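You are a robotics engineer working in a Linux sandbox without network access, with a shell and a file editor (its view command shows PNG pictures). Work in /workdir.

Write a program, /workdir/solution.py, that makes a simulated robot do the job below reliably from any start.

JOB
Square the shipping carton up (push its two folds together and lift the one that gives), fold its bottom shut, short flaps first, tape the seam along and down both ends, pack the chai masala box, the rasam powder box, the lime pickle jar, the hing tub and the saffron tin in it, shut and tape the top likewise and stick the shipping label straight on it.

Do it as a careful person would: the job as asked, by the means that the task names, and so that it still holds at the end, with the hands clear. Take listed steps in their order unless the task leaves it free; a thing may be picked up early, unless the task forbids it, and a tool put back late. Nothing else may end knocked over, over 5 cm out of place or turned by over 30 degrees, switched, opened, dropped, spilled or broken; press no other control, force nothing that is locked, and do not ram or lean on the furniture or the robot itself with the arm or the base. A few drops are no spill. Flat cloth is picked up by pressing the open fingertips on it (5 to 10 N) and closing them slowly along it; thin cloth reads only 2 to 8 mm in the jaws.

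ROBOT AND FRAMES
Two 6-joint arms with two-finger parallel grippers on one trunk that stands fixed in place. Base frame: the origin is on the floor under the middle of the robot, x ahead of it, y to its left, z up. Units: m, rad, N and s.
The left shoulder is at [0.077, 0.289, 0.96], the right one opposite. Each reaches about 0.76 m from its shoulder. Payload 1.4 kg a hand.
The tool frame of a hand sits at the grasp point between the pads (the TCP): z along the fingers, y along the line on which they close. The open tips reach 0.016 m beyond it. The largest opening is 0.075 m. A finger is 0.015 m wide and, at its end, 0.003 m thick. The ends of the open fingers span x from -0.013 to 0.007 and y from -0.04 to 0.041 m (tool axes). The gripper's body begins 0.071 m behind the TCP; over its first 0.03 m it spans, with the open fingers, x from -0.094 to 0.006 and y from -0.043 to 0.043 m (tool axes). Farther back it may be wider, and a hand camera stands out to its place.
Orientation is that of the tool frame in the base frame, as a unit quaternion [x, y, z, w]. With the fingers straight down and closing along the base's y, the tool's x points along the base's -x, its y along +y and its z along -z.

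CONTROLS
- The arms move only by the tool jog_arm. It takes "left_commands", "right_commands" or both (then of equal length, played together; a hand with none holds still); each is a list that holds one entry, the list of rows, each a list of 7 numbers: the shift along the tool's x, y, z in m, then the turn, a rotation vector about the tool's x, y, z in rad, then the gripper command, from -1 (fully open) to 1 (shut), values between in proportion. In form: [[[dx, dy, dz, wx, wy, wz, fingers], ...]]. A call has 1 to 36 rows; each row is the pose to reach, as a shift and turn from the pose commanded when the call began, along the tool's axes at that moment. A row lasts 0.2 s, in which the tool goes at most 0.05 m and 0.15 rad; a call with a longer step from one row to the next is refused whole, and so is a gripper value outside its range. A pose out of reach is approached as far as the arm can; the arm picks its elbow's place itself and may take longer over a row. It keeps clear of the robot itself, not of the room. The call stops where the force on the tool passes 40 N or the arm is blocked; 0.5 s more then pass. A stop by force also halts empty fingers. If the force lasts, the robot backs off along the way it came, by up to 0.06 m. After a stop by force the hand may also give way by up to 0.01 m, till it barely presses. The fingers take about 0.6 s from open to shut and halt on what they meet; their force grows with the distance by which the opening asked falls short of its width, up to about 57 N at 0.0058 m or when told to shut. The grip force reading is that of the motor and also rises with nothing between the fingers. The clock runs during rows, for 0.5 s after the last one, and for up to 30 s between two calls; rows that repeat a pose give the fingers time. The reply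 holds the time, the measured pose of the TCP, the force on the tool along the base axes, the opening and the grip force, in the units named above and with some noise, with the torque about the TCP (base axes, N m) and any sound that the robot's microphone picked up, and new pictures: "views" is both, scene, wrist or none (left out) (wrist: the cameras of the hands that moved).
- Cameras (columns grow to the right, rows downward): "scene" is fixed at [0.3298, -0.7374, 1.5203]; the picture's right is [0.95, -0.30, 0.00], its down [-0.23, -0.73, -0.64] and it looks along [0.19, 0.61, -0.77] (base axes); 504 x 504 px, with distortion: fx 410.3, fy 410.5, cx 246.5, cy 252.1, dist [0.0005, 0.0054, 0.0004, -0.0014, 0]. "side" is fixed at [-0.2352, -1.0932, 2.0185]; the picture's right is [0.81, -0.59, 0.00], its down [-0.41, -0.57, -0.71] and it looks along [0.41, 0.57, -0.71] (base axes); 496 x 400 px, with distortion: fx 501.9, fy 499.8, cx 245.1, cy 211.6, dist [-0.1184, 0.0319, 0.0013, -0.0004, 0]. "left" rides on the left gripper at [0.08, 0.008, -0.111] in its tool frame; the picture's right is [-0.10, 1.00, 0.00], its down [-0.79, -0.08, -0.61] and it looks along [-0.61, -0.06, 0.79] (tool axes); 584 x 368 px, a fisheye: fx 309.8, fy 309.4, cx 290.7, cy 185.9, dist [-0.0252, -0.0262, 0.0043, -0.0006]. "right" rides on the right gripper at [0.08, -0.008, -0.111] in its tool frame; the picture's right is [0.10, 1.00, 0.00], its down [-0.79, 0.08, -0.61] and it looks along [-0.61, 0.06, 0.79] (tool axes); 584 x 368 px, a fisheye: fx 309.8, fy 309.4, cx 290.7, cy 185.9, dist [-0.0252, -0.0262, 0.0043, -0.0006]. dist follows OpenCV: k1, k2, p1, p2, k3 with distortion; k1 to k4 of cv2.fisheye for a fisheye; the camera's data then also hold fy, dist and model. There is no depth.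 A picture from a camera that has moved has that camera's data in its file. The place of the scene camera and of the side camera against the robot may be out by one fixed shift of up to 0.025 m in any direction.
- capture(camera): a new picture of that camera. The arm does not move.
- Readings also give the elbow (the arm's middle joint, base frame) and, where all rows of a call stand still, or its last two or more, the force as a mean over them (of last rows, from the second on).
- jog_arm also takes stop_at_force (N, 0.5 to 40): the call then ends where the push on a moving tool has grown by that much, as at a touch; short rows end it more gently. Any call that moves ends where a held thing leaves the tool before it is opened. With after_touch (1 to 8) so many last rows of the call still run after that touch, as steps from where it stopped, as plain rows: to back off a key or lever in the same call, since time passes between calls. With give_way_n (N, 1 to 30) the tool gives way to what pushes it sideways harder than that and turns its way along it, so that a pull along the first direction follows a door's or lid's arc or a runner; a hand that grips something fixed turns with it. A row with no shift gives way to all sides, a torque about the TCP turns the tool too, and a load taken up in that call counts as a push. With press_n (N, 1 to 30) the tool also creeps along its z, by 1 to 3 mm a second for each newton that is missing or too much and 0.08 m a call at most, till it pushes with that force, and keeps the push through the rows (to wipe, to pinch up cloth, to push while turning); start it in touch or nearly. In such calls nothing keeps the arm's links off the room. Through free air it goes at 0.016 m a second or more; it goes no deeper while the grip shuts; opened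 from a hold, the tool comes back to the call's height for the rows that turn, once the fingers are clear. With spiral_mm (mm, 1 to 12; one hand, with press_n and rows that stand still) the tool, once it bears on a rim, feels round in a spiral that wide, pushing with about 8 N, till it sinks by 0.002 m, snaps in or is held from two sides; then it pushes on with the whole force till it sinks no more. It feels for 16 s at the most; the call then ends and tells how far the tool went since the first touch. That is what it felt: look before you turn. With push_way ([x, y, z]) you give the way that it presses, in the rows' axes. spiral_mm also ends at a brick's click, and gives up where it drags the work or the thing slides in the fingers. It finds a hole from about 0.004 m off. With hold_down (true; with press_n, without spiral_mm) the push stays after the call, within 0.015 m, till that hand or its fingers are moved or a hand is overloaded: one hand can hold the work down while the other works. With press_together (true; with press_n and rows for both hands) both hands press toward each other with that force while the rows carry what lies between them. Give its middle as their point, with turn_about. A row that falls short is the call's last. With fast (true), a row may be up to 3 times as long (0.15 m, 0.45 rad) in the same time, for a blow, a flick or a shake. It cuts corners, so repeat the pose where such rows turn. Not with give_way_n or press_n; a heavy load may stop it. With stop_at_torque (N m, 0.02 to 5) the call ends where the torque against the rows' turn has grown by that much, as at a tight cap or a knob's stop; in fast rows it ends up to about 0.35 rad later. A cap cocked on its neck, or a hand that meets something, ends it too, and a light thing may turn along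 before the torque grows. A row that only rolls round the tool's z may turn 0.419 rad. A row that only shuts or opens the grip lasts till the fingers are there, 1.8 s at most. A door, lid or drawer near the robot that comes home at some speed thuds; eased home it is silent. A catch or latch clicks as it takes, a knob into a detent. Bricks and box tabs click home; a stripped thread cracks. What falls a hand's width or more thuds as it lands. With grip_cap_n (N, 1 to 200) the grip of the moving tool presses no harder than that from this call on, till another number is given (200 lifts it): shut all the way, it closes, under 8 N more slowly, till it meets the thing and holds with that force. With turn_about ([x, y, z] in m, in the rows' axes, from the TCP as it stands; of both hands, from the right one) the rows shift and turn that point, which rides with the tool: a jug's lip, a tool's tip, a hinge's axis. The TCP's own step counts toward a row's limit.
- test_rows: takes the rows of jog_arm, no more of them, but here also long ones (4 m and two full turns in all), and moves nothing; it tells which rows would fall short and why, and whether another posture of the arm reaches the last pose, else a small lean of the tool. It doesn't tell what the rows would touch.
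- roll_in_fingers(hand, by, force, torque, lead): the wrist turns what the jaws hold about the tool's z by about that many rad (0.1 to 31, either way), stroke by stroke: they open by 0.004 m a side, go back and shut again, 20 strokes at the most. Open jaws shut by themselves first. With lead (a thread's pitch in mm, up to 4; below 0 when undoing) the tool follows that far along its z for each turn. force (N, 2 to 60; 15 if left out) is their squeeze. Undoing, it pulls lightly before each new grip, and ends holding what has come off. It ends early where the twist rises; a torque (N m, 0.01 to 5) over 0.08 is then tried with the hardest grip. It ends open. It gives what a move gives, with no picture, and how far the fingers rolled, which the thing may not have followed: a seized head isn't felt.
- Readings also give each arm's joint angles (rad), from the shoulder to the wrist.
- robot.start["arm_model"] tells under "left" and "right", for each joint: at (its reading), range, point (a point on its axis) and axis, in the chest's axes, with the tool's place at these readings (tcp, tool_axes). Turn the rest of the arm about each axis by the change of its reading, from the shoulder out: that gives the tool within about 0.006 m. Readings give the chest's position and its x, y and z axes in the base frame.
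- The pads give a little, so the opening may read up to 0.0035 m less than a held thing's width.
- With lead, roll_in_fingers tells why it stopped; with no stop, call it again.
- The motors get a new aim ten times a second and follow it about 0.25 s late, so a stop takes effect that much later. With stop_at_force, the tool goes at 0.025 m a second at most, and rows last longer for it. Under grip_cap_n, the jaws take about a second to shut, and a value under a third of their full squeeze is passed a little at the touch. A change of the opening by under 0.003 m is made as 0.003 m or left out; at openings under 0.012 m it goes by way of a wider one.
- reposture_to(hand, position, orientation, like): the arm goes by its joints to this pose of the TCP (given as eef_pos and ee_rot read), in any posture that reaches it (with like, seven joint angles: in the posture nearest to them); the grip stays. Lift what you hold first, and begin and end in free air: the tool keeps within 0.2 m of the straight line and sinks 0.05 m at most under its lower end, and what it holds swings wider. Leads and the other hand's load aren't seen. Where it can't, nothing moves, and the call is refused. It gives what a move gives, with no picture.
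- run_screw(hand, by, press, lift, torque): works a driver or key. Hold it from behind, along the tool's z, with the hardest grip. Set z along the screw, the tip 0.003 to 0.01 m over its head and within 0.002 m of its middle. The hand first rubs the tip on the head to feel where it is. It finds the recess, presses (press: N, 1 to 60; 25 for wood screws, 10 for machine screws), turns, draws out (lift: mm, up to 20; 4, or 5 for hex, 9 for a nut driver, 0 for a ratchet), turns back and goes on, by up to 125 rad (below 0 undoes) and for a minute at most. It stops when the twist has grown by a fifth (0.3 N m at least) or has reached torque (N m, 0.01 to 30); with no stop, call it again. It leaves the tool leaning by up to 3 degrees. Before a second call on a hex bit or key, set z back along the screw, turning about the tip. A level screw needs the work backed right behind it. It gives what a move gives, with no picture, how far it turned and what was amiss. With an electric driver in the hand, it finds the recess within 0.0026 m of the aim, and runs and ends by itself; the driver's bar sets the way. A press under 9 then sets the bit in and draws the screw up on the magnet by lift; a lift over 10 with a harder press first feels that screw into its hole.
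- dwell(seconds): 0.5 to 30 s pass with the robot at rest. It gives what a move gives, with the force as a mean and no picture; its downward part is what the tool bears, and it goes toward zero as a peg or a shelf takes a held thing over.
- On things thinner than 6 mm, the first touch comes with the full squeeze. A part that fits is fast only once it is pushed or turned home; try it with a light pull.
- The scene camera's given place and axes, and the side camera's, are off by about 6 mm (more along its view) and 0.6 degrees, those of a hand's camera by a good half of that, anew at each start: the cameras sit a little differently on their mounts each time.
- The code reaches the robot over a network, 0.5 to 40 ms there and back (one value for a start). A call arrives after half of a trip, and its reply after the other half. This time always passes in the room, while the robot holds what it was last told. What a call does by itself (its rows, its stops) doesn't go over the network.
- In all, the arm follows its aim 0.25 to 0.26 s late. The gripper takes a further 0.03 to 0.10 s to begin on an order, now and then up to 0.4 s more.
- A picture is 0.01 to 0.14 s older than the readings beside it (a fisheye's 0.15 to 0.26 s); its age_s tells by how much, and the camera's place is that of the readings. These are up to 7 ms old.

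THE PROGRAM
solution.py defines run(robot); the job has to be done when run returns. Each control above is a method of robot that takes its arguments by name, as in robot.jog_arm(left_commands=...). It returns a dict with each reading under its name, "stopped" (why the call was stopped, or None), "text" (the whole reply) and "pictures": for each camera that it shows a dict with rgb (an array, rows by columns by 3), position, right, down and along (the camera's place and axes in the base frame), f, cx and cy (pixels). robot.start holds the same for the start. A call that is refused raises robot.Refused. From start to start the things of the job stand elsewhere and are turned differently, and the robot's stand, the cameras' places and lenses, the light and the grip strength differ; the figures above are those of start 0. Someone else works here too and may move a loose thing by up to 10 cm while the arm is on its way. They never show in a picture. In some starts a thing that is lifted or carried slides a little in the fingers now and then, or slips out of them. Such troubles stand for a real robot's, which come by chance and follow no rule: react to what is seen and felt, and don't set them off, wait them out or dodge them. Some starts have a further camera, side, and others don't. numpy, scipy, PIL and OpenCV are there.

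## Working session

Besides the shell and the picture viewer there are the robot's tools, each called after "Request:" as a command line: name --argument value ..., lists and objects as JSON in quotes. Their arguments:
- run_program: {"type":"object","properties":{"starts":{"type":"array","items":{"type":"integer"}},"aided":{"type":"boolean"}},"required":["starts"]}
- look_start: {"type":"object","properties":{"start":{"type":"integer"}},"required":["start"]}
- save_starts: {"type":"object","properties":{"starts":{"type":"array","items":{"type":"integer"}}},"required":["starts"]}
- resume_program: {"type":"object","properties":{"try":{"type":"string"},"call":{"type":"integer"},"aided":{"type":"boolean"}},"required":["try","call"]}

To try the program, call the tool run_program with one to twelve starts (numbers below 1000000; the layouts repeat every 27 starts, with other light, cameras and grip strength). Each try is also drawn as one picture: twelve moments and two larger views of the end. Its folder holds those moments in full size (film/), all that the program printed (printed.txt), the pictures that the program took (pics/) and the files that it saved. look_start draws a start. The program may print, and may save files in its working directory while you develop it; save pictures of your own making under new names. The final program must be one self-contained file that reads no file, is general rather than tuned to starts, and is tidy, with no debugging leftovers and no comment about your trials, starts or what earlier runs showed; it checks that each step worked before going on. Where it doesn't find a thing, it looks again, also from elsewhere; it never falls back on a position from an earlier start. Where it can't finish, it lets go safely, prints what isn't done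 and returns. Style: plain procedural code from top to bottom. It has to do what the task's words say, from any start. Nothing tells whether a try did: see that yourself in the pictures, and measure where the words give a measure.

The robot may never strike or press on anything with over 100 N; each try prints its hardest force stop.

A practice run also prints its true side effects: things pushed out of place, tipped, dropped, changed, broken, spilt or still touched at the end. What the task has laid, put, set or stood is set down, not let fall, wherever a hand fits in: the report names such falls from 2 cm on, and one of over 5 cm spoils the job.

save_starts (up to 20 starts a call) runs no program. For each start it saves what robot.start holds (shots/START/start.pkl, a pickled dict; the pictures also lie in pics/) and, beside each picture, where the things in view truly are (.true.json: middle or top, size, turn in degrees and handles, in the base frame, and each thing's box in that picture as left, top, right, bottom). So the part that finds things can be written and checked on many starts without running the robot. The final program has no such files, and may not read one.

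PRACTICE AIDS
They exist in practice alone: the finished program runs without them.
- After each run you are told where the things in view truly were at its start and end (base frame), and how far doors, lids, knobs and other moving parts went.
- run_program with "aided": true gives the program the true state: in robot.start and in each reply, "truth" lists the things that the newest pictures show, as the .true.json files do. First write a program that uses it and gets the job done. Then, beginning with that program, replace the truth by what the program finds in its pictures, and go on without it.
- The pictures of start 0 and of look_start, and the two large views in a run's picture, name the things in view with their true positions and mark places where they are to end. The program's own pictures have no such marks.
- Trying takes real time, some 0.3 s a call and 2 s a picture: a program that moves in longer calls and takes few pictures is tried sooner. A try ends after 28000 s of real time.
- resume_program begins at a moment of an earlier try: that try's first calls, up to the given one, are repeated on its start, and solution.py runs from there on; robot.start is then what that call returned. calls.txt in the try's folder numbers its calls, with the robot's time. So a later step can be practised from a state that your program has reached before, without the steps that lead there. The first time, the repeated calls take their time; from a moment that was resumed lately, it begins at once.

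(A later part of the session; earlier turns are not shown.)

View /workdir/v/a.png

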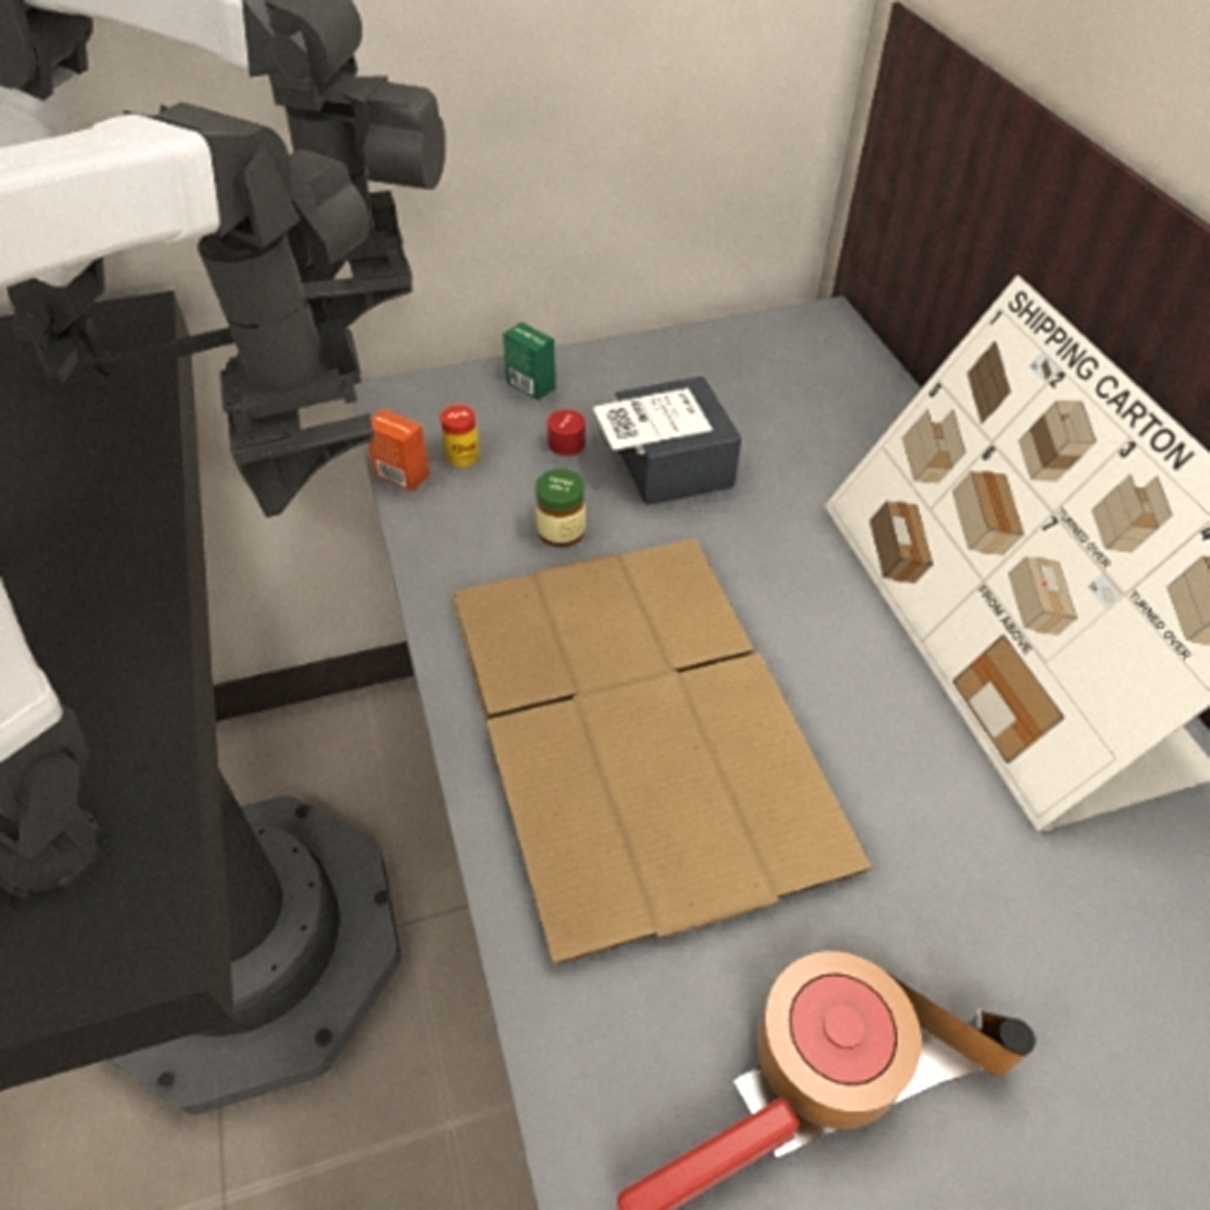

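View /workdir/v/b.png

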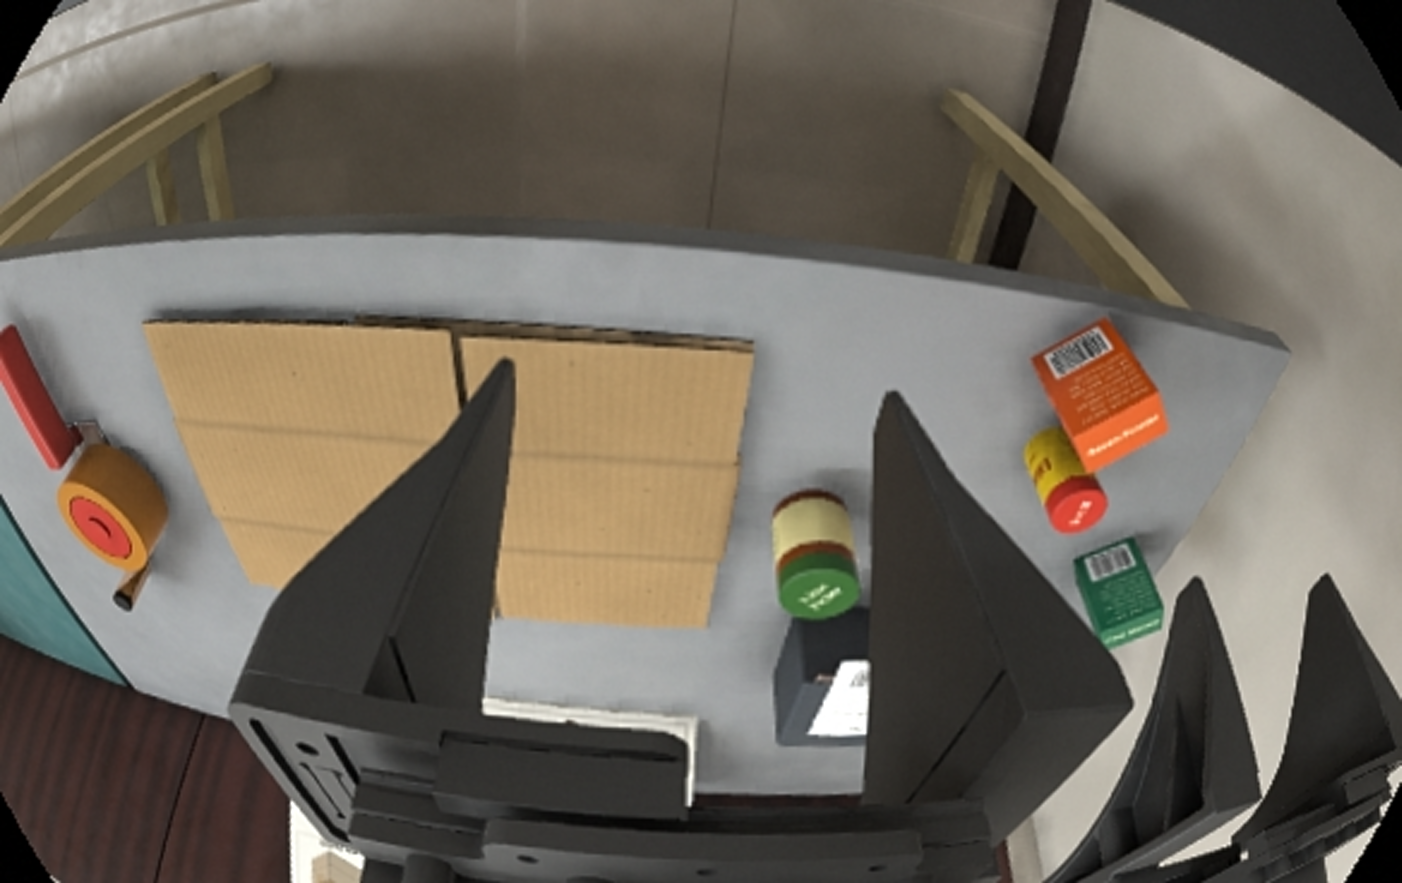

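View /workdir/v/c.png

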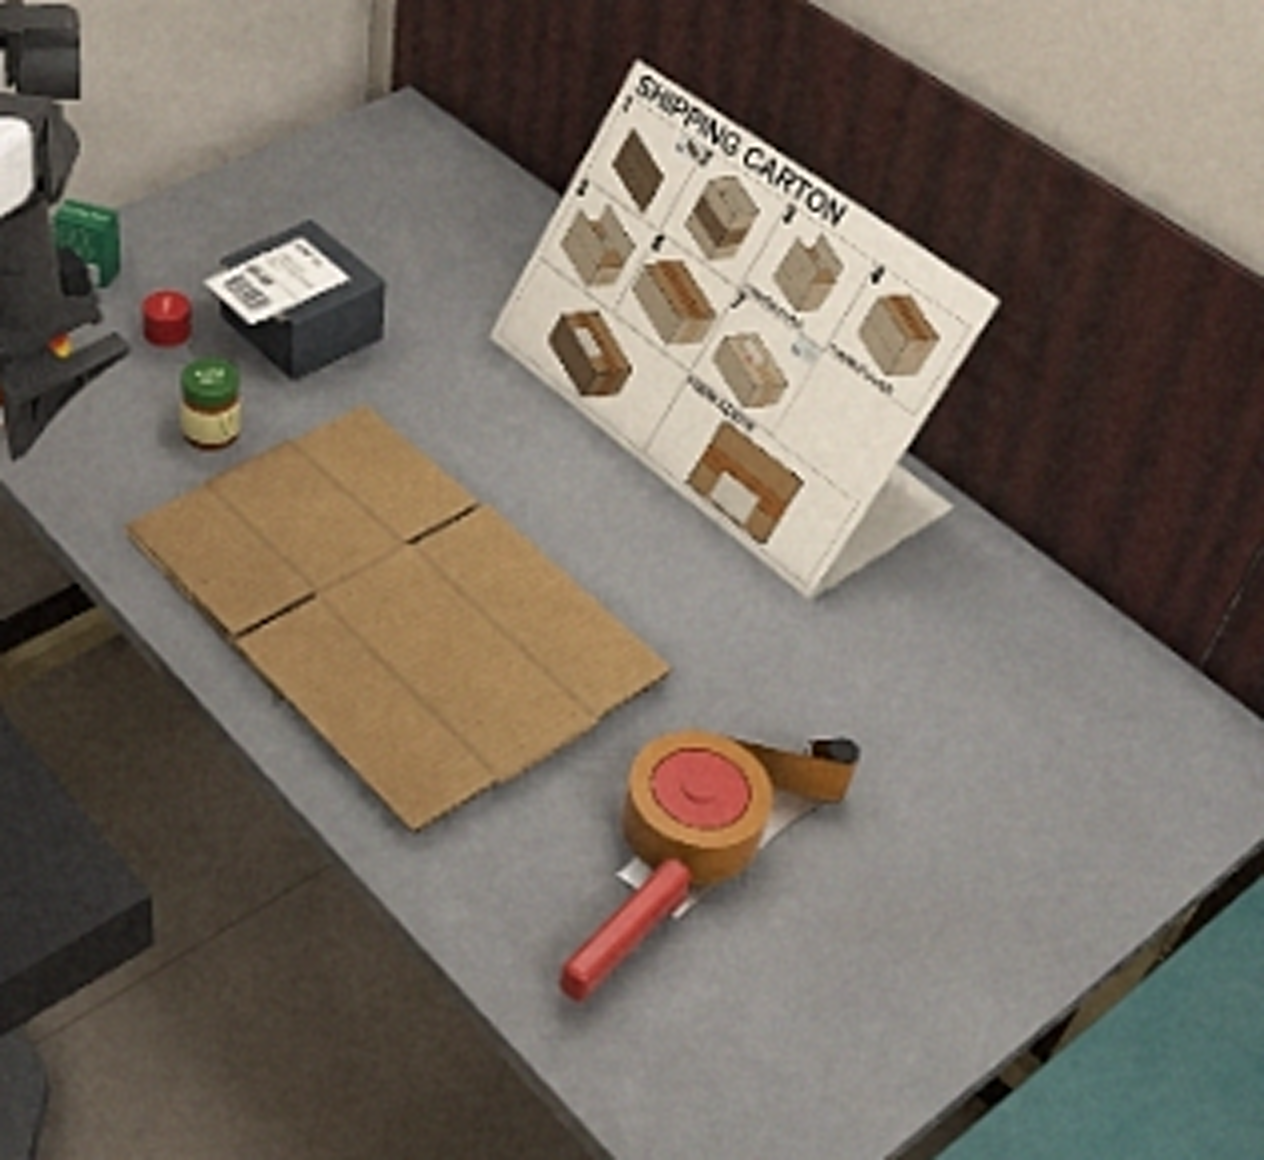

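```bash
cd /workdir && cat > tools/mont.py <<'E'
import sys,cv2,numpy as np
# usage: mont.py out cols scale files...
out=sys.argv[1]; cols=int(sys.argv[2]); s=float(sys.argv[3])
ims=[]
for f in sys.argv[4:]:
    im=cv2.imread(f); im=cv2.resize(im,None,fx=s,fy=s,interpolation=cv2.INTER_AREA if s<1 else cv2.INTER_CUBIC)
    cv2.putText(im,'/'.join(f.split('/')[-3:]).replace('pics/','').replace('.png',''),(3,12),cv2.FONT_HERSHEY_SIMPLEX,0.42,(0,255,255),1)
    ims.append(im)
h=max(i.shape[0] for i in ims); w=max(i.shape[1] for i in ims)
rows=(len(ims)+cols-1)//cols
M=np.zeros((rows*h,cols*w,3),np.uint8)
for k,i in enumerate(ims):
    M[k//cols*h:k//cols*h+i.shape[0],k%cols*w:k%cols*w+i.shape[1]]=i
cv2.imwrite(out,M)
E
python3 tools/mont.py v/a.png 5 0.7 $(for i in $(seq 0 14); do echo shots/$i/pics/000_scene.png; done); python3 tools/mont.py v/b.png 4 0.7 $(for i in $(seq 15 26); do echo shots/$i/pics/000_scene.png; done)
python3 - <<'E'
import json,glob,pickle
for s in range(27):
    T={}
    for f in glob.glob(f'shots/{s}/pics/*.true.json'):
        for t in json.load(open(f))['things']: T[t['name']]=t
    d=pickle.load(open(f'shots/{s}/start.pkl','rb'))
    print(s,list(d['pictures']),d['pictures']['scene']['position'],d['chest position'],d['chest axes'][0])
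    o=''
    for n in ['shipping carton inside','shipping carton left wall','shipping carton back wall','label feeder','shipping label']:
        t=T.get(n)
        if t: o+=f" {n[-9:]}:{t.get('centre',t.get('top'))} {t.get('yaw',t.get('axis'))}"
    print('  ',o, T['shipping carton inside']['size'])
    o=''
    for n,t in T.items():
        if 'carton' not in n and 'label' not in n: o+=f" {n[:6]}:{t['centre'][:2]} {t['yaw']}"
    print('  ',o)
E
```

```text
0 ['scene', 'right', 'left', 'side'] [ 0.3298 -0.7374  1.5203] [-0.0001, -0.0, 0.9601] [1.0, -0.0002, 0.0]
    on inside:[0.483, -0.155, 0.828] -90.0 left wall:[0.528, -0.12, 0.749] [-1.0, 0.0, 0.0] back wall:[0.528, -0.325, 0.752] [-1.0, 0.0, 0.0] el feeder:[0.679, 0.09, 0.777] -90.0 ing label:[0.653, 0.09, 0.815] -90.0 [0.228, 0.158]
    chai m:[0.561, 0.283] 122.0 rasam :[0.375, 0.162] 132.0 lime p:[0.527, 0.02] 150.0 hing t:[0.449, 0.174] 6.0 saffro:[0.573, 0.16] -131.0
1 ['scene', 'right', 'left', 'side'] [ 0.1949 -0.6935  1.5209] [0.0001, 0.0, 0.9601] [1.0, -0.0002, 0.0]
    on inside:[0.501, -0.173, 0.828] -92.0 left wall:[0.547, -0.14, 0.749] [-1.0, 0.03, 0.0] back wall:[0.54, -0.345, 0.752] [-1.0, 0.03, 0.0] el feeder:[0.623, 0.05, 0.777] -99.0 ing label:[0.598, 0.054, 0.815] -99.0 [0.228, 0.158]
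    chai m:[0.359, -0.049] -123.0 rasam :[0.432, 0.228] 178.0 lime p:[0.512, 0.034] 79.0 hing t:[0.434, 0.069] 72.0 saffro:[0.459, 0.151] -93.0
2 ['scene', 'right', 'left', 'side'] [ 0.2219 -0.5449  1.614 ] [0.0, -0.0, 0.9601] [1.0, -0.0002, 0.0]
    on inside:[0.474, -0.122, 0.828] -86.0 left wall:[0.516, -0.084, 0.749] [-1.0, -0.07, 0.0] back wall:[0.531, -0.289, 0.752] [-1.0, -0.07, 0.0] ing label:[0.686, 0.109, 0.815] -65.0 [0.228, 0.158]
    chai m:[0.431, 0.084] 36.0 rasam :[0.422, 0.261] 152.0 lime p:[0.55, 0.096] -81.0 hing t:[0.406, 0.172] -52.0 saffro:[0.601, 0.257] 115.0
3 ['scene', 'right', 'left', 'side'] [ 0.3746 -0.8588  1.3722] [-0.0002, 0.0001, 0.9599] [1.0, -0.0002, 0.0]
    on inside:[0.414, -0.167, 0.828] -99.0 left wall:[0.464, -0.139, 0.749] [-0.99, 0.16, 0.0] back wall:[0.431, -0.342, 0.752] [-0.99, 0.16, 0.0] ing label:[0.573, 0.09, 0.815] -110.0 [0.228, 0.158]
    chai m:[0.334, 0.049] 88.0 rasam :[0.356, 0.278] 25.0 lime p:[0.361, 0.151] 40.0 hing t:[0.518, 0.263] 82.0 saffro:[0.453, 0.038] -131.0
4 ['scene', 'right', 'left', 'side'] [ 0.407  -0.7009  1.5499] [-0.0, 0.0, 0.9599] [1.0, -0.0002, 0.0]
    on inside:[0.467, -0.075, 0.828] -103.0 left wall:[0.518, -0.052, 0.749] [-0.97, 0.23, 0.0] back wall:[0.471, -0.251, 0.752] [-0.97, 0.23, 0.0] el feeder:[0.614, 0.227, 0.777] -65.0 ing label:[0.591, 0.217, 0.815] -65.0 [0.228, 0.158]
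    chai m:[0.364, 0.266] 100.0 rasam :[0.448, 0.155] 36.0 lime p:[0.366, 0.034] -61.0 hing t:[0.32, 0.184] 162.0 saffro:[0.498, 0.399] -163.0
5 ['scene', 'right', 'left', 'side'] [ 0.2491 -0.5703  1.6189] [0.0001, 0.0, 0.96] [1.0, -0.0002, 0.0]
    on inside:[0.433, -0.105, 0.828] -90.0 left wall:[0.478, -0.07, 0.749] [-1.0, 0.0, 0.0] back wall:[0.478, -0.275, 0.752] [-1.0, 0.0, 0.0] el feeder:[0.629, 0.14, 0.777] -90.0 ing label:[0.603, 0.14, 0.815] -90.0 [0.228, 0.158]
    chai m:[0.479, 0.19] -68.0 rasam :[0.333, 0.112] 81.0 lime p:[0.588, 0.282] -138.0 hing t:[0.658, 0.027] -71.0 saffro:[0.469, 0.352] 96.0
6 ['scene', 'right', 'left', 'side'] [ 0.2591 -1.0529  1.6356] [0.0, -0.0001, 0.96] [1.0, -0.0002, 0.0]
    on inside:[0.429, -0.15, 0.828] -71.0 left wall:[0.461, -0.103, 0.749] [-0.95, -0.32, 0.0] back wall:[0.526, -0.297, 0.752] [-0.95, -0.32, 0.0] ing label:[0.678, 0.136, 0.815] -88.0 [0.228, 0.158]
    chai m:[0.544, 0.252] 15.0 rasam :[0.422, 0.086] 5.0 lime p:[0.718, -0.009] 120.0 hing t:[0.395, 0.214] -23.0 saffro:[0.638, 0.263] 54.0
7 ['scene', 'right', 'left', 'side'] [-0.0363 -0.6905  1.4283] [0.0, 0.0002, 0.9599] [1.0, -0.0002, 0.0]
    on inside:[0.399, -0.201, 0.828] -92.0 left wall:[0.445, -0.168, 0.749] [-1.0, 0.03, 0.0] back wall:[0.438, -0.373, 0.752] [-1.0, 0.03, 0.0] ing label:[0.627, 0.043, 0.815] -64.0 [0.228, 0.158]
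    chai m:[0.361, 0.018] -180.0 rasam :[0.565, 0.204] -45.0 lime p:[0.416, 0.086] -152.0 hing t:[0.394, 0.248] -164.0 saffro:[0.404, 0.173] 109.0
8 ['scene', 'right', 'left', 'side'] [ 0.5229 -0.5745  1.6043] [0.0001, 0.0, 0.96] [1.0, 0.0, 0.0]
    on inside:[0.379, -0.136, 0.828] -69.0 left wall:[0.409, -0.087, 0.749] [-0.94, -0.35, 0.0] back wall:[0.481, -0.279, 0.752] [-0.94, -0.35, 0.0] el feeder:[0.608, 0.151, 0.777] -117.0 ing label:[0.585, 0.163, 0.815] -117.0 [0.228, 0.158]
    chai m:[0.416, 0.13] 86.0 rasam :[0.322, 0.211] 87.0 lime p:[0.4, 0.346] -21.0 hing t:[0.446, 0.233] 158.0 saffro:[0.493, 0.325] 98.0
9 ['scene', 'right', 'left', 'side'] [ 0.0865 -1.0145  1.6698] [-0.0, 0.0001, 0.9599] [1.0, -0.0002, 0.0]
    on inside:[0.4, -0.21, 0.828] -81.0 left wall:[0.439, -0.168, 0.749] [-0.99, -0.15, 0.0] back wall:[0.47, -0.371, 0.752] [-0.99, -0.15, 0.0] ing label:[0.623, 0.09, 0.815] -62.0 [0.228, 0.158]
    chai m:[0.415, 0.176] -118.0 rasam :[0.482, 0.268] 103.0 lime p:[0.45, 0.008] -152.0 hing t:[0.437, 0.089] -23.0 saffro:[0.366, 0.254] 80.0
10 ['scene', 'right', 'left', 'side'] [ 0.3821 -0.8295  1.3973] [0.0, 0.0, 0.96] [1.0, -0.0002, 0.0]
    on inside:[0.417, -0.179, 0.828] -97.0 left wall:[0.466, -0.15, 0.749] [-0.99, 0.13, 0.0] back wall:[0.439, -0.353, 0.752] [-0.99, 0.13, 0.0] el feeder:[0.55, 0.062, 0.777] -78.0 ing label:[0.525, 0.056, 0.815] -78.0 [0.228, 0.158]
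    chai m:[0.31, -0.04] -100.0 rasam :[0.37, 0.296] 147.0 lime p:[0.373, 0.054] -50.0 hing t:[0.345, 0.139] 12.0 saffro:[0.602, 0.187] 177.0
11 ['scene', 'right', 'left', 'side'] [ 0.2549 -0.7799  1.4591] [0.0001, 0.0, 0.9602] [1.0, -0.0002, 0.0]
    on inside:[0.41, -0.16, 0.828] -103.0 left wall:[0.462, -0.136, 0.749] [-0.97, 0.22, 0.0] back wall:[0.416, -0.336, 0.752] [-0.97, 0.22, 0.0] ing label:[0.568, 0.049, 0.815] -69.0 [0.228, 0.158]
    chai m:[0.296, 0.034] -31.0 rasam :[0.467, 0.039] 90.0 lime p:[0.434, 0.175] 84.0 hing t:[0.31, 0.129] -20.0 saffro:[0.629, 0.196] 125.0
12 ['scene', 'right', 'left', 'side'] [ 0.2213 -0.6982  1.4555] [-0.0, -0.0001, 0.9601] [1.0, -0.0002, 0.0]
    on inside:[0.424, -0.114, 0.828] -5.0 left wall:[0.393, -0.066, 0.749] [-0.09, -1.0, 0.0] back wall:[0.598, -0.085, 0.752] [-0.09, -1.0, 0.0] ing label:[0.655, 0.145, 0.815] -75.0 [0.228, 0.158]
    chai m:[0.397, 0.291] -160.0 rasam :[0.491, 0.314] -160.0 lime p:[0.429, 0.172] 31.0 hing t:[0.342, 0.116] 124.0 saffro:[0.598, 0.316] 6.0
13 ['scene', 'right', 'left', 'side'] [ 0.3444 -0.6258  1.5032] [0.0, -0.0, 0.9601] [1.0, -0.0002, 0.0]
    on inside:[0.46, -0.19, 0.828] 10.0 left wall:[0.418, -0.152, 0.749] [0.17, -0.99, 0.0] back wall:[0.62, -0.118, 0.752] [0.17, -0.99, 0.0] ing label:[0.642, 0.146, 0.815] -82.0 [0.228, 0.158]
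    chai m:[0.435, 0.307] 125.0 rasam :[0.522, 0.064] 114.0 lime p:[0.397, 0.071] 130.0 hing t:[0.418, 0.388] -164.0 saffro:[0.57, 0.365] 71.0
14 ['scene', 'right', 'left', 'side'] [ 0.3793 -0.5726  1.599 ] [0.0, 0.0001, 0.9601] [1.0, -0.0002, 0.0]
    on inside:[0.46, -0.145, 0.828] -69.0 left wall:[0.488, -0.096, 0.749] [-0.93, -0.36, 0.0] back wall:[0.563, -0.287, 0.752] [-0.93, -0.36, 0.0] ing label:[0.693, 0.138, 0.815] -110.0 [0.228, 0.158]
    chai m:[0.513, 0.136] -131.0 rasam :[0.493, 0.216] -45.0 lime p:[0.409, 0.297] -75.0 hing t:[0.593, 0.341] -174.0 saffro:[0.524, 0.302] -107.0
15 ['scene', 'right', 'left', 'side'] [ 0.1441 -0.8896  1.7498] [0.0002, 0.0, 0.9599] [1.0, -0.0002, 0.0]
    on inside:[0.469, -0.097, 0.828] -96.0 left wall:[0.517, -0.067, 0.749] [-1.0, 0.1, 0.0] back wall:[0.497, -0.271, 0.752] [-1.0, 0.1, 0.0] ing label:[0.708, 0.064, 0.815] -83.0 [0.228, 0.158]
    chai m:[0.477, 0.176] 168.0 rasam :[0.466, 0.098] -120.0 lime p:[0.395, 0.278] 2.0 hing t:[0.578, 0.133] -150.0 saffro:[0.628, 0.291] 79.0
16 ['scene', 'right', 'left', 'side'] [ 0.2085 -0.7209  1.5261] [-0.0, -0.0001, 0.9601] [1.0, -0.0002, 0.0]
    on inside:[0.351, -0.128, 0.828] -94.0 left wall:[0.398, -0.096, 0.749] [-1.0, 0.06, 0.0] back wall:[0.385, -0.3, 0.752] [-1.0, 0.06, 0.0] ing label:[0.553, 0.09, 0.815] -90.0 [0.228, 0.158]
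    chai m:[0.545, 0.207] -155.0 rasam :[0.287, 0.25] 90.0 lime p:[0.268, 0.074] 79.0 hing t:[0.357, 0.19] -21.0 saffro:[0.411, 0.117] -74.0
17 ['scene', 'right', 'left', 'side'] [-0.3612 -1.2471  1.6848] [-0.0001, -0.0001, 0.9599] [1.0, -0.0002, 0.0]
    on inside:[0.41, -0.182, 0.828] -67.0 left wall:[0.437, -0.133, 0.749] [-0.92, -0.39, 0.0] back wall:[0.517, -0.321, 0.752] [-0.92, -0.39, 0.0] ing label:[0.658, 0.091, 0.815] -110.0 [0.228, 0.158]
    chai m:[0.356, 0.124] -73.0 rasam :[0.526, 0.302] 135.0 lime p:[0.367, 0.036] -138.0 hing t:[0.449, 0.101] 145.0 saffro:[0.481, 0.192] -58.0
18 ['scene', 'right', 'left', 'side'] [-0.0355 -0.9416  1.6594] [-0.0002, 0.0001, 0.96] [1.0, -0.0002, 0.0]
    on inside:[0.483, -0.155, 0.828] -90.0 left wall:[0.528, -0.12, 0.749] [-1.0, 0.0, 0.0] back wall:[0.528, -0.325, 0.752] [-1.0, 0.0, 0.0] ing label:[0.653, 0.09, 0.815] -90.0 [0.228, 0.158]
    chai m:[0.392, 0.247] 151.0 rasam :[0.392, 0.019] 162.0 lime p:[0.472, 0.004] 107.0 hing t:[0.582, 0.17] -5.0 saffro:[0.402, 0.167] 94.0
19 ['scene', 'right', 'left', 'side'] [ 0.2624 -0.7517  1.4988] [0.0001, -0.0001, 0.96] [1.0, -0.0002, 0.0]
    on inside:[0.441, -0.127, 0.828] -85.0 left wall:[0.483, -0.088, 0.749] [-1.0, -0.09, 0.0] back wall:[0.5, -0.292, 0.752] [-1.0, -0.09, 0.0] ing label:[0.702, 0.078, 0.815] -54.0 [0.228, 0.158]
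    chai m:[0.449, 0.144] -50.0 rasam :[0.452, 0.269] -67.0 lime p:[0.431, 0.054] -34.0 hing t:[0.599, 0.079] 1.0 saffro:[0.548, 0.234] 18.0
20 ['scene', 'right', 'left', 'side'] [ 0.1173 -0.6849  1.5065] [0.0, 0.0002, 0.96] [1.0, -0.0002, 0.0]
    on inside:[0.412, -0.156, 0.828] -81.0 left wall:[0.451, -0.114, 0.749] [-0.99, -0.16, 0.0] back wall:[0.483, -0.316, 0.752] [-0.99, -0.16, 0.0] ing label:[0.572, 0.15, 0.815] -79.0 [0.228, 0.158]
    chai m:[0.292, 0.207] -78.0 rasam :[0.422, 0.067] 136.0 lime p:[0.458, 0.16] 108.0 hing t:[0.304, 0.11] -107.0 saffro:[0.661, 0.017] 164.0
21 ['scene', 'right', 'left', 'side'] [ 0.7869 -0.5785  1.5197] [0.0, -0.0, 0.96] [1.0, -0.0002, 0.0]
    on inside:[0.444, -0.131, 0.828] -90.0 left wall:[0.489, -0.096, 0.749] [-1.0, 0.0, 0.0] back wall:[0.488, -0.301, 0.752] [-1.0, 0.0, 0.0] ing label:[0.651, 0.138, 0.815] -93.0 [0.228, 0.158]
    chai m:[0.42, 0.239] -142.0 rasam :[0.532, 0.168] 91.0 lime p:[0.463, 0.068] -95.0 hing t:[0.346, 0.077] 24.0 saffro:[0.567, 0.357] -31.0
22 ['scene', 'right', 'left', 'side'] [ 0.3897 -0.6721  1.6112] [0.0001, -0.0, 0.9601] [1.0, -0.0002, 0.0]
    on inside:[0.509, -0.139, 0.828] -114.0 left wall:[0.564, -0.125, 0.749] [-0.91, 0.41, 0.0] back wall:[0.48, -0.312, 0.752] [-0.91, 0.41, 0.0] ing label:[0.671, 0.101, 0.815] -112.0 [0.228, 0.158]
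    chai m:[0.407, 0.255] -69.0 rasam :[0.394, 0.112] -106.0 lime p:[0.47, 0.076] 149.0 hing t:[0.511, 0.164] 150.0 saffro:[0.588, 0.261] -157.0
23 ['scene', 'right', 'left', 'side'] [ 0.1743 -0.5327  1.6186] [-0.0001, 0.0, 0.9599] [1.0, -0.0002, 0.0]
    on inside:[0.529, -0.135, 0.828] -122.0 left wall:[0.585, -0.129, 0.749] [-0.85, 0.53, 0.0] back wall:[0.476, -0.302, 0.752] [-0.85, 0.53, 0.0] el feeder:[0.653, 0.052, 0.777] -91.0 ing label:[0.627, 0.053, 0.815] -91.0 [0.228, 0.158]
    chai m:[0.455, 0.249] 171.0 rasam :[0.427, 0.149] -118.0 lime p:[0.427, 0.05] 170.0 hing t:[0.514, 0.136] -154.0 saffro:[0.357, -0.069] 57.0
24 ['scene', 'right', 'left', 'side'] [ 0.1391 -0.8821  1.7609] [-0.0001, -0.0, 0.9601] [1.0, 0.0, 0.0]
    on inside:[0.361, -0.147, 0.828] -91.0 left wall:[0.406, -0.113, 0.749] [-1.0, 0.02, 0.0] back wall:[0.402, -0.318, 0.752] [-1.0, 0.02, 0.0] el feeder:[0.515, 0.168, 0.777] -86.0 ing label:[0.489, 0.167, 0.815] -86.0 [0.228, 0.158]
    chai m:[0.337, 0.244] -9.0 rasam :[0.542, 0.348] 63.0 lime p:[0.352, 0.323] 37.0 hing t:[0.509, 0.022] -62.0 saffro:[0.383, 0.101] -51.0
25 ['scene', 'right', 'left', 'side'] [ 0.3808 -0.6041  1.6521] [0.0001, 0.0001, 0.9601] [1.0, -0.0002, 0.0]
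    on inside:[0.462, -0.186, 0.828] -79.0 left wall:[0.499, -0.143, 0.749] [-0.98, -0.19, 0.0] back wall:[0.538, -0.344, 0.752] [-0.98, -0.19, 0.0] ing label:[0.702, -0.019, 0.815] -71.0 [0.228, 0.158]
    chai m:[0.456, 0.048] -129.0 rasam :[0.399, 0.166] 175.0 lime p:[0.508, 0.193] 173.0 hing t:[0.537, 0.023] 26.0 saffro:[0.444, 0.282] -33.0
26 ['scene', 'right', 'left', 'side'] [ 0.4136 -0.7677  1.4346] [0.0001, 0.0001, 0.9601] [1.0, -0.0002, 0.0]
    on inside:[0.478, -0.163, 0.828] -76.0 left wall:[0.513, -0.118, 0.749] [-0.97, -0.23, 0.0] back wall:[0.561, -0.317, 0.752] [-0.97, -0.23, 0.0] ing label:[0.679, 0.086, 0.815] -109.0 [0.228, 0.158]
    chai m:[0.434, 0.143] 140.0 rasam :[0.557, 0.305] -79.0 lime p:[0.482, 0.296] 158.0 hing t:[0.522, 0.029] 75.0 saffro:[0.634, 0.293] 16.0
```

View /workdir/v/a.png

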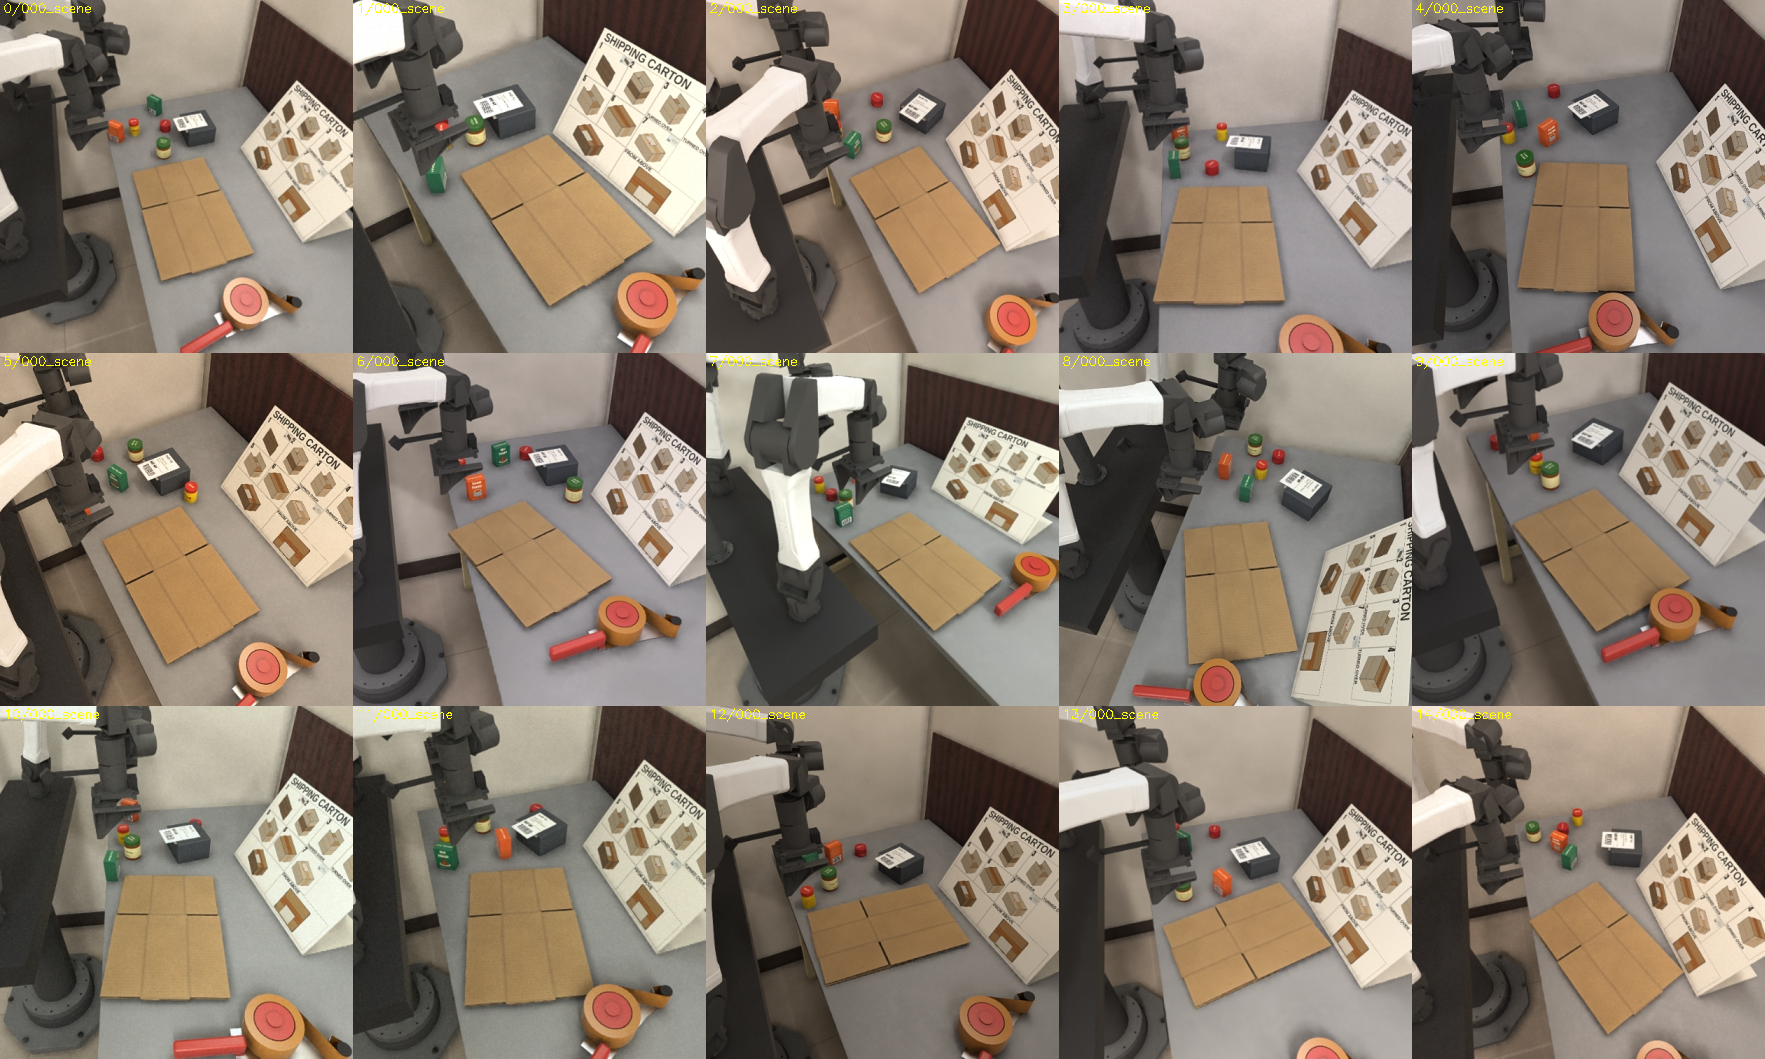

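View /workdir/v/b.png

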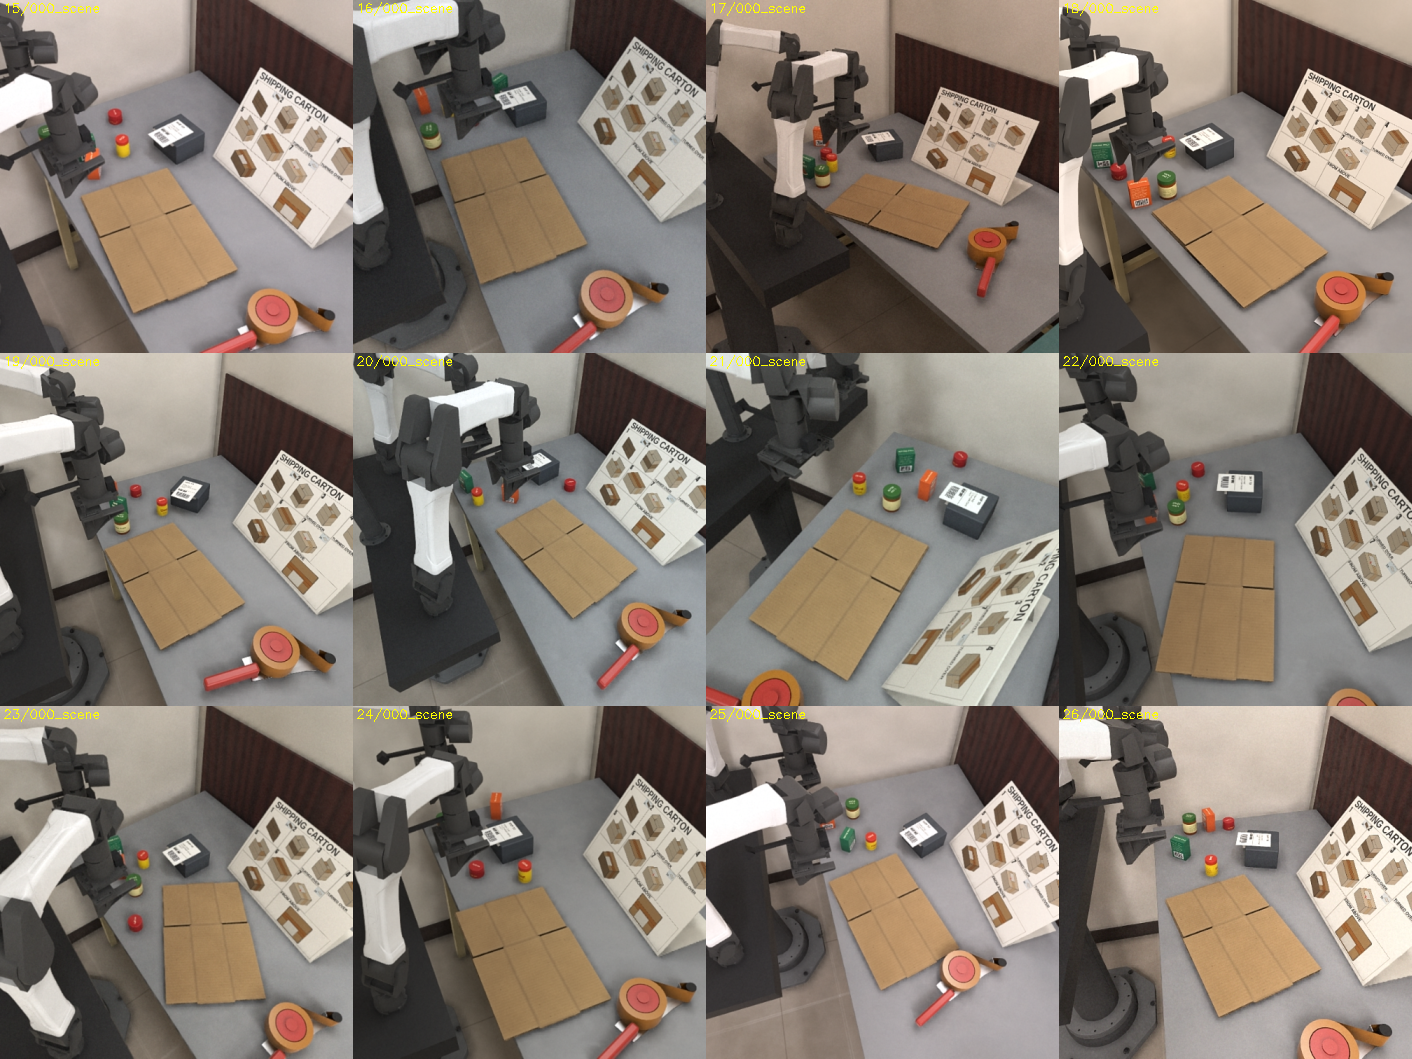

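```bash
cd /workdir && python3 - <<'E'
import pickle,numpy as np
for s in [0,1,7,12]:
    d=pickle.load(open(f'shots/{s}/start.pkl','rb'))
    print(s,d['left_eef_pos'],d['left_ee_rot'],d['right_eef_pos'],d['right_ee_rot'],d['left_width'])
    for c,p in d['pictures'].items(): print('  ',c,p['rgb'].shape,p['f'],p['fy'],p['cx'],p['cy'],p['dist'],p['model'])
from scipy.spatial.transform import Rotation as Rot
for s in [0,7]:
  d=pickle.load(open(f'shots/{s}/start.pkl','rb'))
  for h in ['left','right']:
    m=d['arm_model'][h]
    # bring to zero config
    q=np.array(m['at']); P=np.array(m['point']); A=np.array(m['axis']); tcp=np.array(m['tcp']); X=np.array(m['tool_axes'])
    tgt=np.array([0,0,0,np.pi/2,0,np.pi/2,0])
    for i in range(7):
        if i==2: continue
        R=Rot.from_rotvec(A[i]/np.linalg.norm(A[i])*(tgt[i]-q[i])).as_matrix()
        for j in range(i+1,7):
            P[j]=P[i]+R@(P[j]-P[i]); A[j]=R@A[j]
        tcp=P[i]+R@(tcp-P[i]); X=(R@X.T).T
    np.set_printoptions(precision=4,suppress=True)
    print(h); print(np.c_[P,A]); print(tcp); print(X)
E
```

```text
0 [0.3133, 0.1131, 0.9879] [0.003, 1.0, -0.006, -0.002] [0.2589, -0.0853, 0.9861] [-0.007, 1.0, 0.001, 0.003] 0.0751
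   scene (504, 504, 3) 410.3 410.5 246.5 252.1 [ 0.0005  0.0054  0.0004 -0.0014  0.    ] radial
   right (368, 584, 3) 309.8 309.4 290.7 185.9 [-0.0252 -0.0262  0.0043 -0.0006] fisheye
   left (368, 584, 3) 309.8 309.4 290.7 185.9 [-0.0252 -0.0262  0.0043 -0.0006] fisheye
   side (400, 496, 3) 501.9 499.8 245.1 211.6 [-0.1184  0.0319  0.0013 -0.0004  0.    ] radial
1 [0.3093, 0.1287, 0.9879] [0.006, 1.0, 0.003, 0.005] [0.2913, -0.1606, 0.9868] [-0.005, 1.0, 0.009, 0.0] 0.0749
   scene (504, 504, 3) 573.8 574.1 246.5 252.1 [ 0.0005  0.0054  0.0004 -0.0014  0.    ] radial
   right (368, 584, 3) 309.8 309.4 290.7 185.9 [-0.0252 -0.0262  0.0043 -0.0006] fisheye
   left (368, 584, 3) 309.8 309.4 290.7 185.9 [-0.0252 -0.0262  0.0043 -0.0006] fisheye
   side (400, 496, 3) 489.7 487.7 245.1 211.6 [-0.1184  0.0319  0.0013 -0.0004  0.    ] radial
7 [0.3057, 0.1356, 1.0154] [0.008, 1.0, 0.001, 0.002] [0.2951, -0.1519, 0.9871] [-0.006, 1.0, 0.006, -0.003] 0.075
   scene (504, 504, 3) 414.6 414.8 246.5 252.1 [ 0.0005  0.0054  0.0004 -0.0014  0.    ] radial
   right (368, 584, 3) 309.8 309.4 290.7 185.9 [-0.0252 -0.0262  0.0043 -0.0006] fisheye
   left (368, 584, 3) 309.8 309.4 290.7 185.9 [-0.0252 -0.0262  0.0043 -0.0006] fisheye
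   side (400, 496, 3) 375.6 374.1 245.1 211.6 [-0.1184  0.0319  0.0013 -0.0004  0.    ] radial
12 [0.3239, 0.2263, 0.987] [0.005, 1.0, 0.001, 0.001] [0.2663, -0.0555, 0.987] [-0.009, 1.0, 0.0, 0.002] 0.075
   scene (504, 504, 3) 475.4 475.6 246.5 252.1 [ 0.0005  0.0054  0.0004 -0.0014  0.    ] radial
   right (368, 584, 3) 309.8 309.4 290.7 185.9 [-0.0252 -0.0262  0.0043 -0.0006] fisheye
   left (368, 584, 3) 309.8 309.4 290.7 185.9 [-0.0252 -0.0262  0.0043 -0.0006] fisheye
   side (400, 496, 3) 487.0 485.0 245.1 211.6 [-0.1184  0.0319  0.0013 -0.0004  0.    ] radial
left
[[ 0.06    0.3    -0.0409  0.      0.     -1.    ]
 [ 0.08    0.3     0.      0.      1.      0.    ]
 [ 0.08    0.3     0.      0.      0.      0.    ]
 [ 0.0801  0.3     0.264   0.      1.      0.    ]
 [ 0.325   0.3     0.324   0.      1.      0.    ]
 [ 0.3989  0.3     0.3635 -0.0001  0.      1.    ]
 [ 0.4343  0.3     0.324  -1.      0.0001 -0.0001]]
[0.5652 0.3    0.28  ]
[[ 0.      0.0001 -1.    ]
 [ 0.0001  1.      0.0001]
 [ 1.     -0.0001  0.0001]]
right
[[ 0.06   -0.3    -0.0409  0.      0.      1.    ]
 [ 0.08   -0.3     0.      0.      1.      0.    ]
 [ 0.08   -0.3     0.      0.      0.      0.    ]
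 [ 0.08   -0.3     0.264   0.      1.     -0.    ]
 [ 0.325  -0.2999  0.3241  0.      1.     -0.    ]
 [ 0.3991 -0.3     0.3635  0.0001 -0.     -1.    ]
 [ 0.4343 -0.3     0.3241  1.      0.      0.0001]]
[ 0.5654 -0.3     0.2801]
[[ 0.0001 -0.0001 -1.    ]
 [ 0.      1.     -0.0001]
 [ 1.      0.      0.0001]]
left
[[ 0.06    0.3    -0.0409  0.      0.     -1.    ]
 [ 0.08    0.3     0.      0.      1.      0.    ]
 [ 0.08    0.3     0.      0.      0.      0.    ]
 [ 0.08    0.2999  0.264   0.      1.      0.    ]
 [ 0.325   0.2999  0.3239  0.      1.      0.    ]
 [ 0.399   0.3     0.3635  0.0001 -0.      1.    ]
 [ 0.4343  0.3     0.324  -1.     -0.      0.0001]]
[0.5653 0.3    0.2799]
[[-0.0001  0.     -1.    ]
 [-0.0001  1.      0.0001]
 [ 1.      0.     -0.0001]]
right
[[ 0.06   -0.3    -0.0409  0.      0.      1.    ]
 [ 0.08   -0.3     0.     -0.      1.      0.    ]
 [ 0.08   -0.3     0.      0.      0.      0.    ]
 [ 0.08   -0.3     0.264  -0.      1.      0.    ]
 [ 0.325  -0.2999  0.324  -0.      1.      0.    ]
 [ 0.3989 -0.3     0.3635 -0.     -0.     -1.    ]
 [ 0.4343 -0.3     0.3239  1.     -0.     -0.    ]]
[ 0.5652 -0.3     0.28  ]
[[-0.0001  0.0001 -1.    ]
 [ 0.0001  1.      0.0001]
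 [ 1.     -0.     -0.    ]]
```

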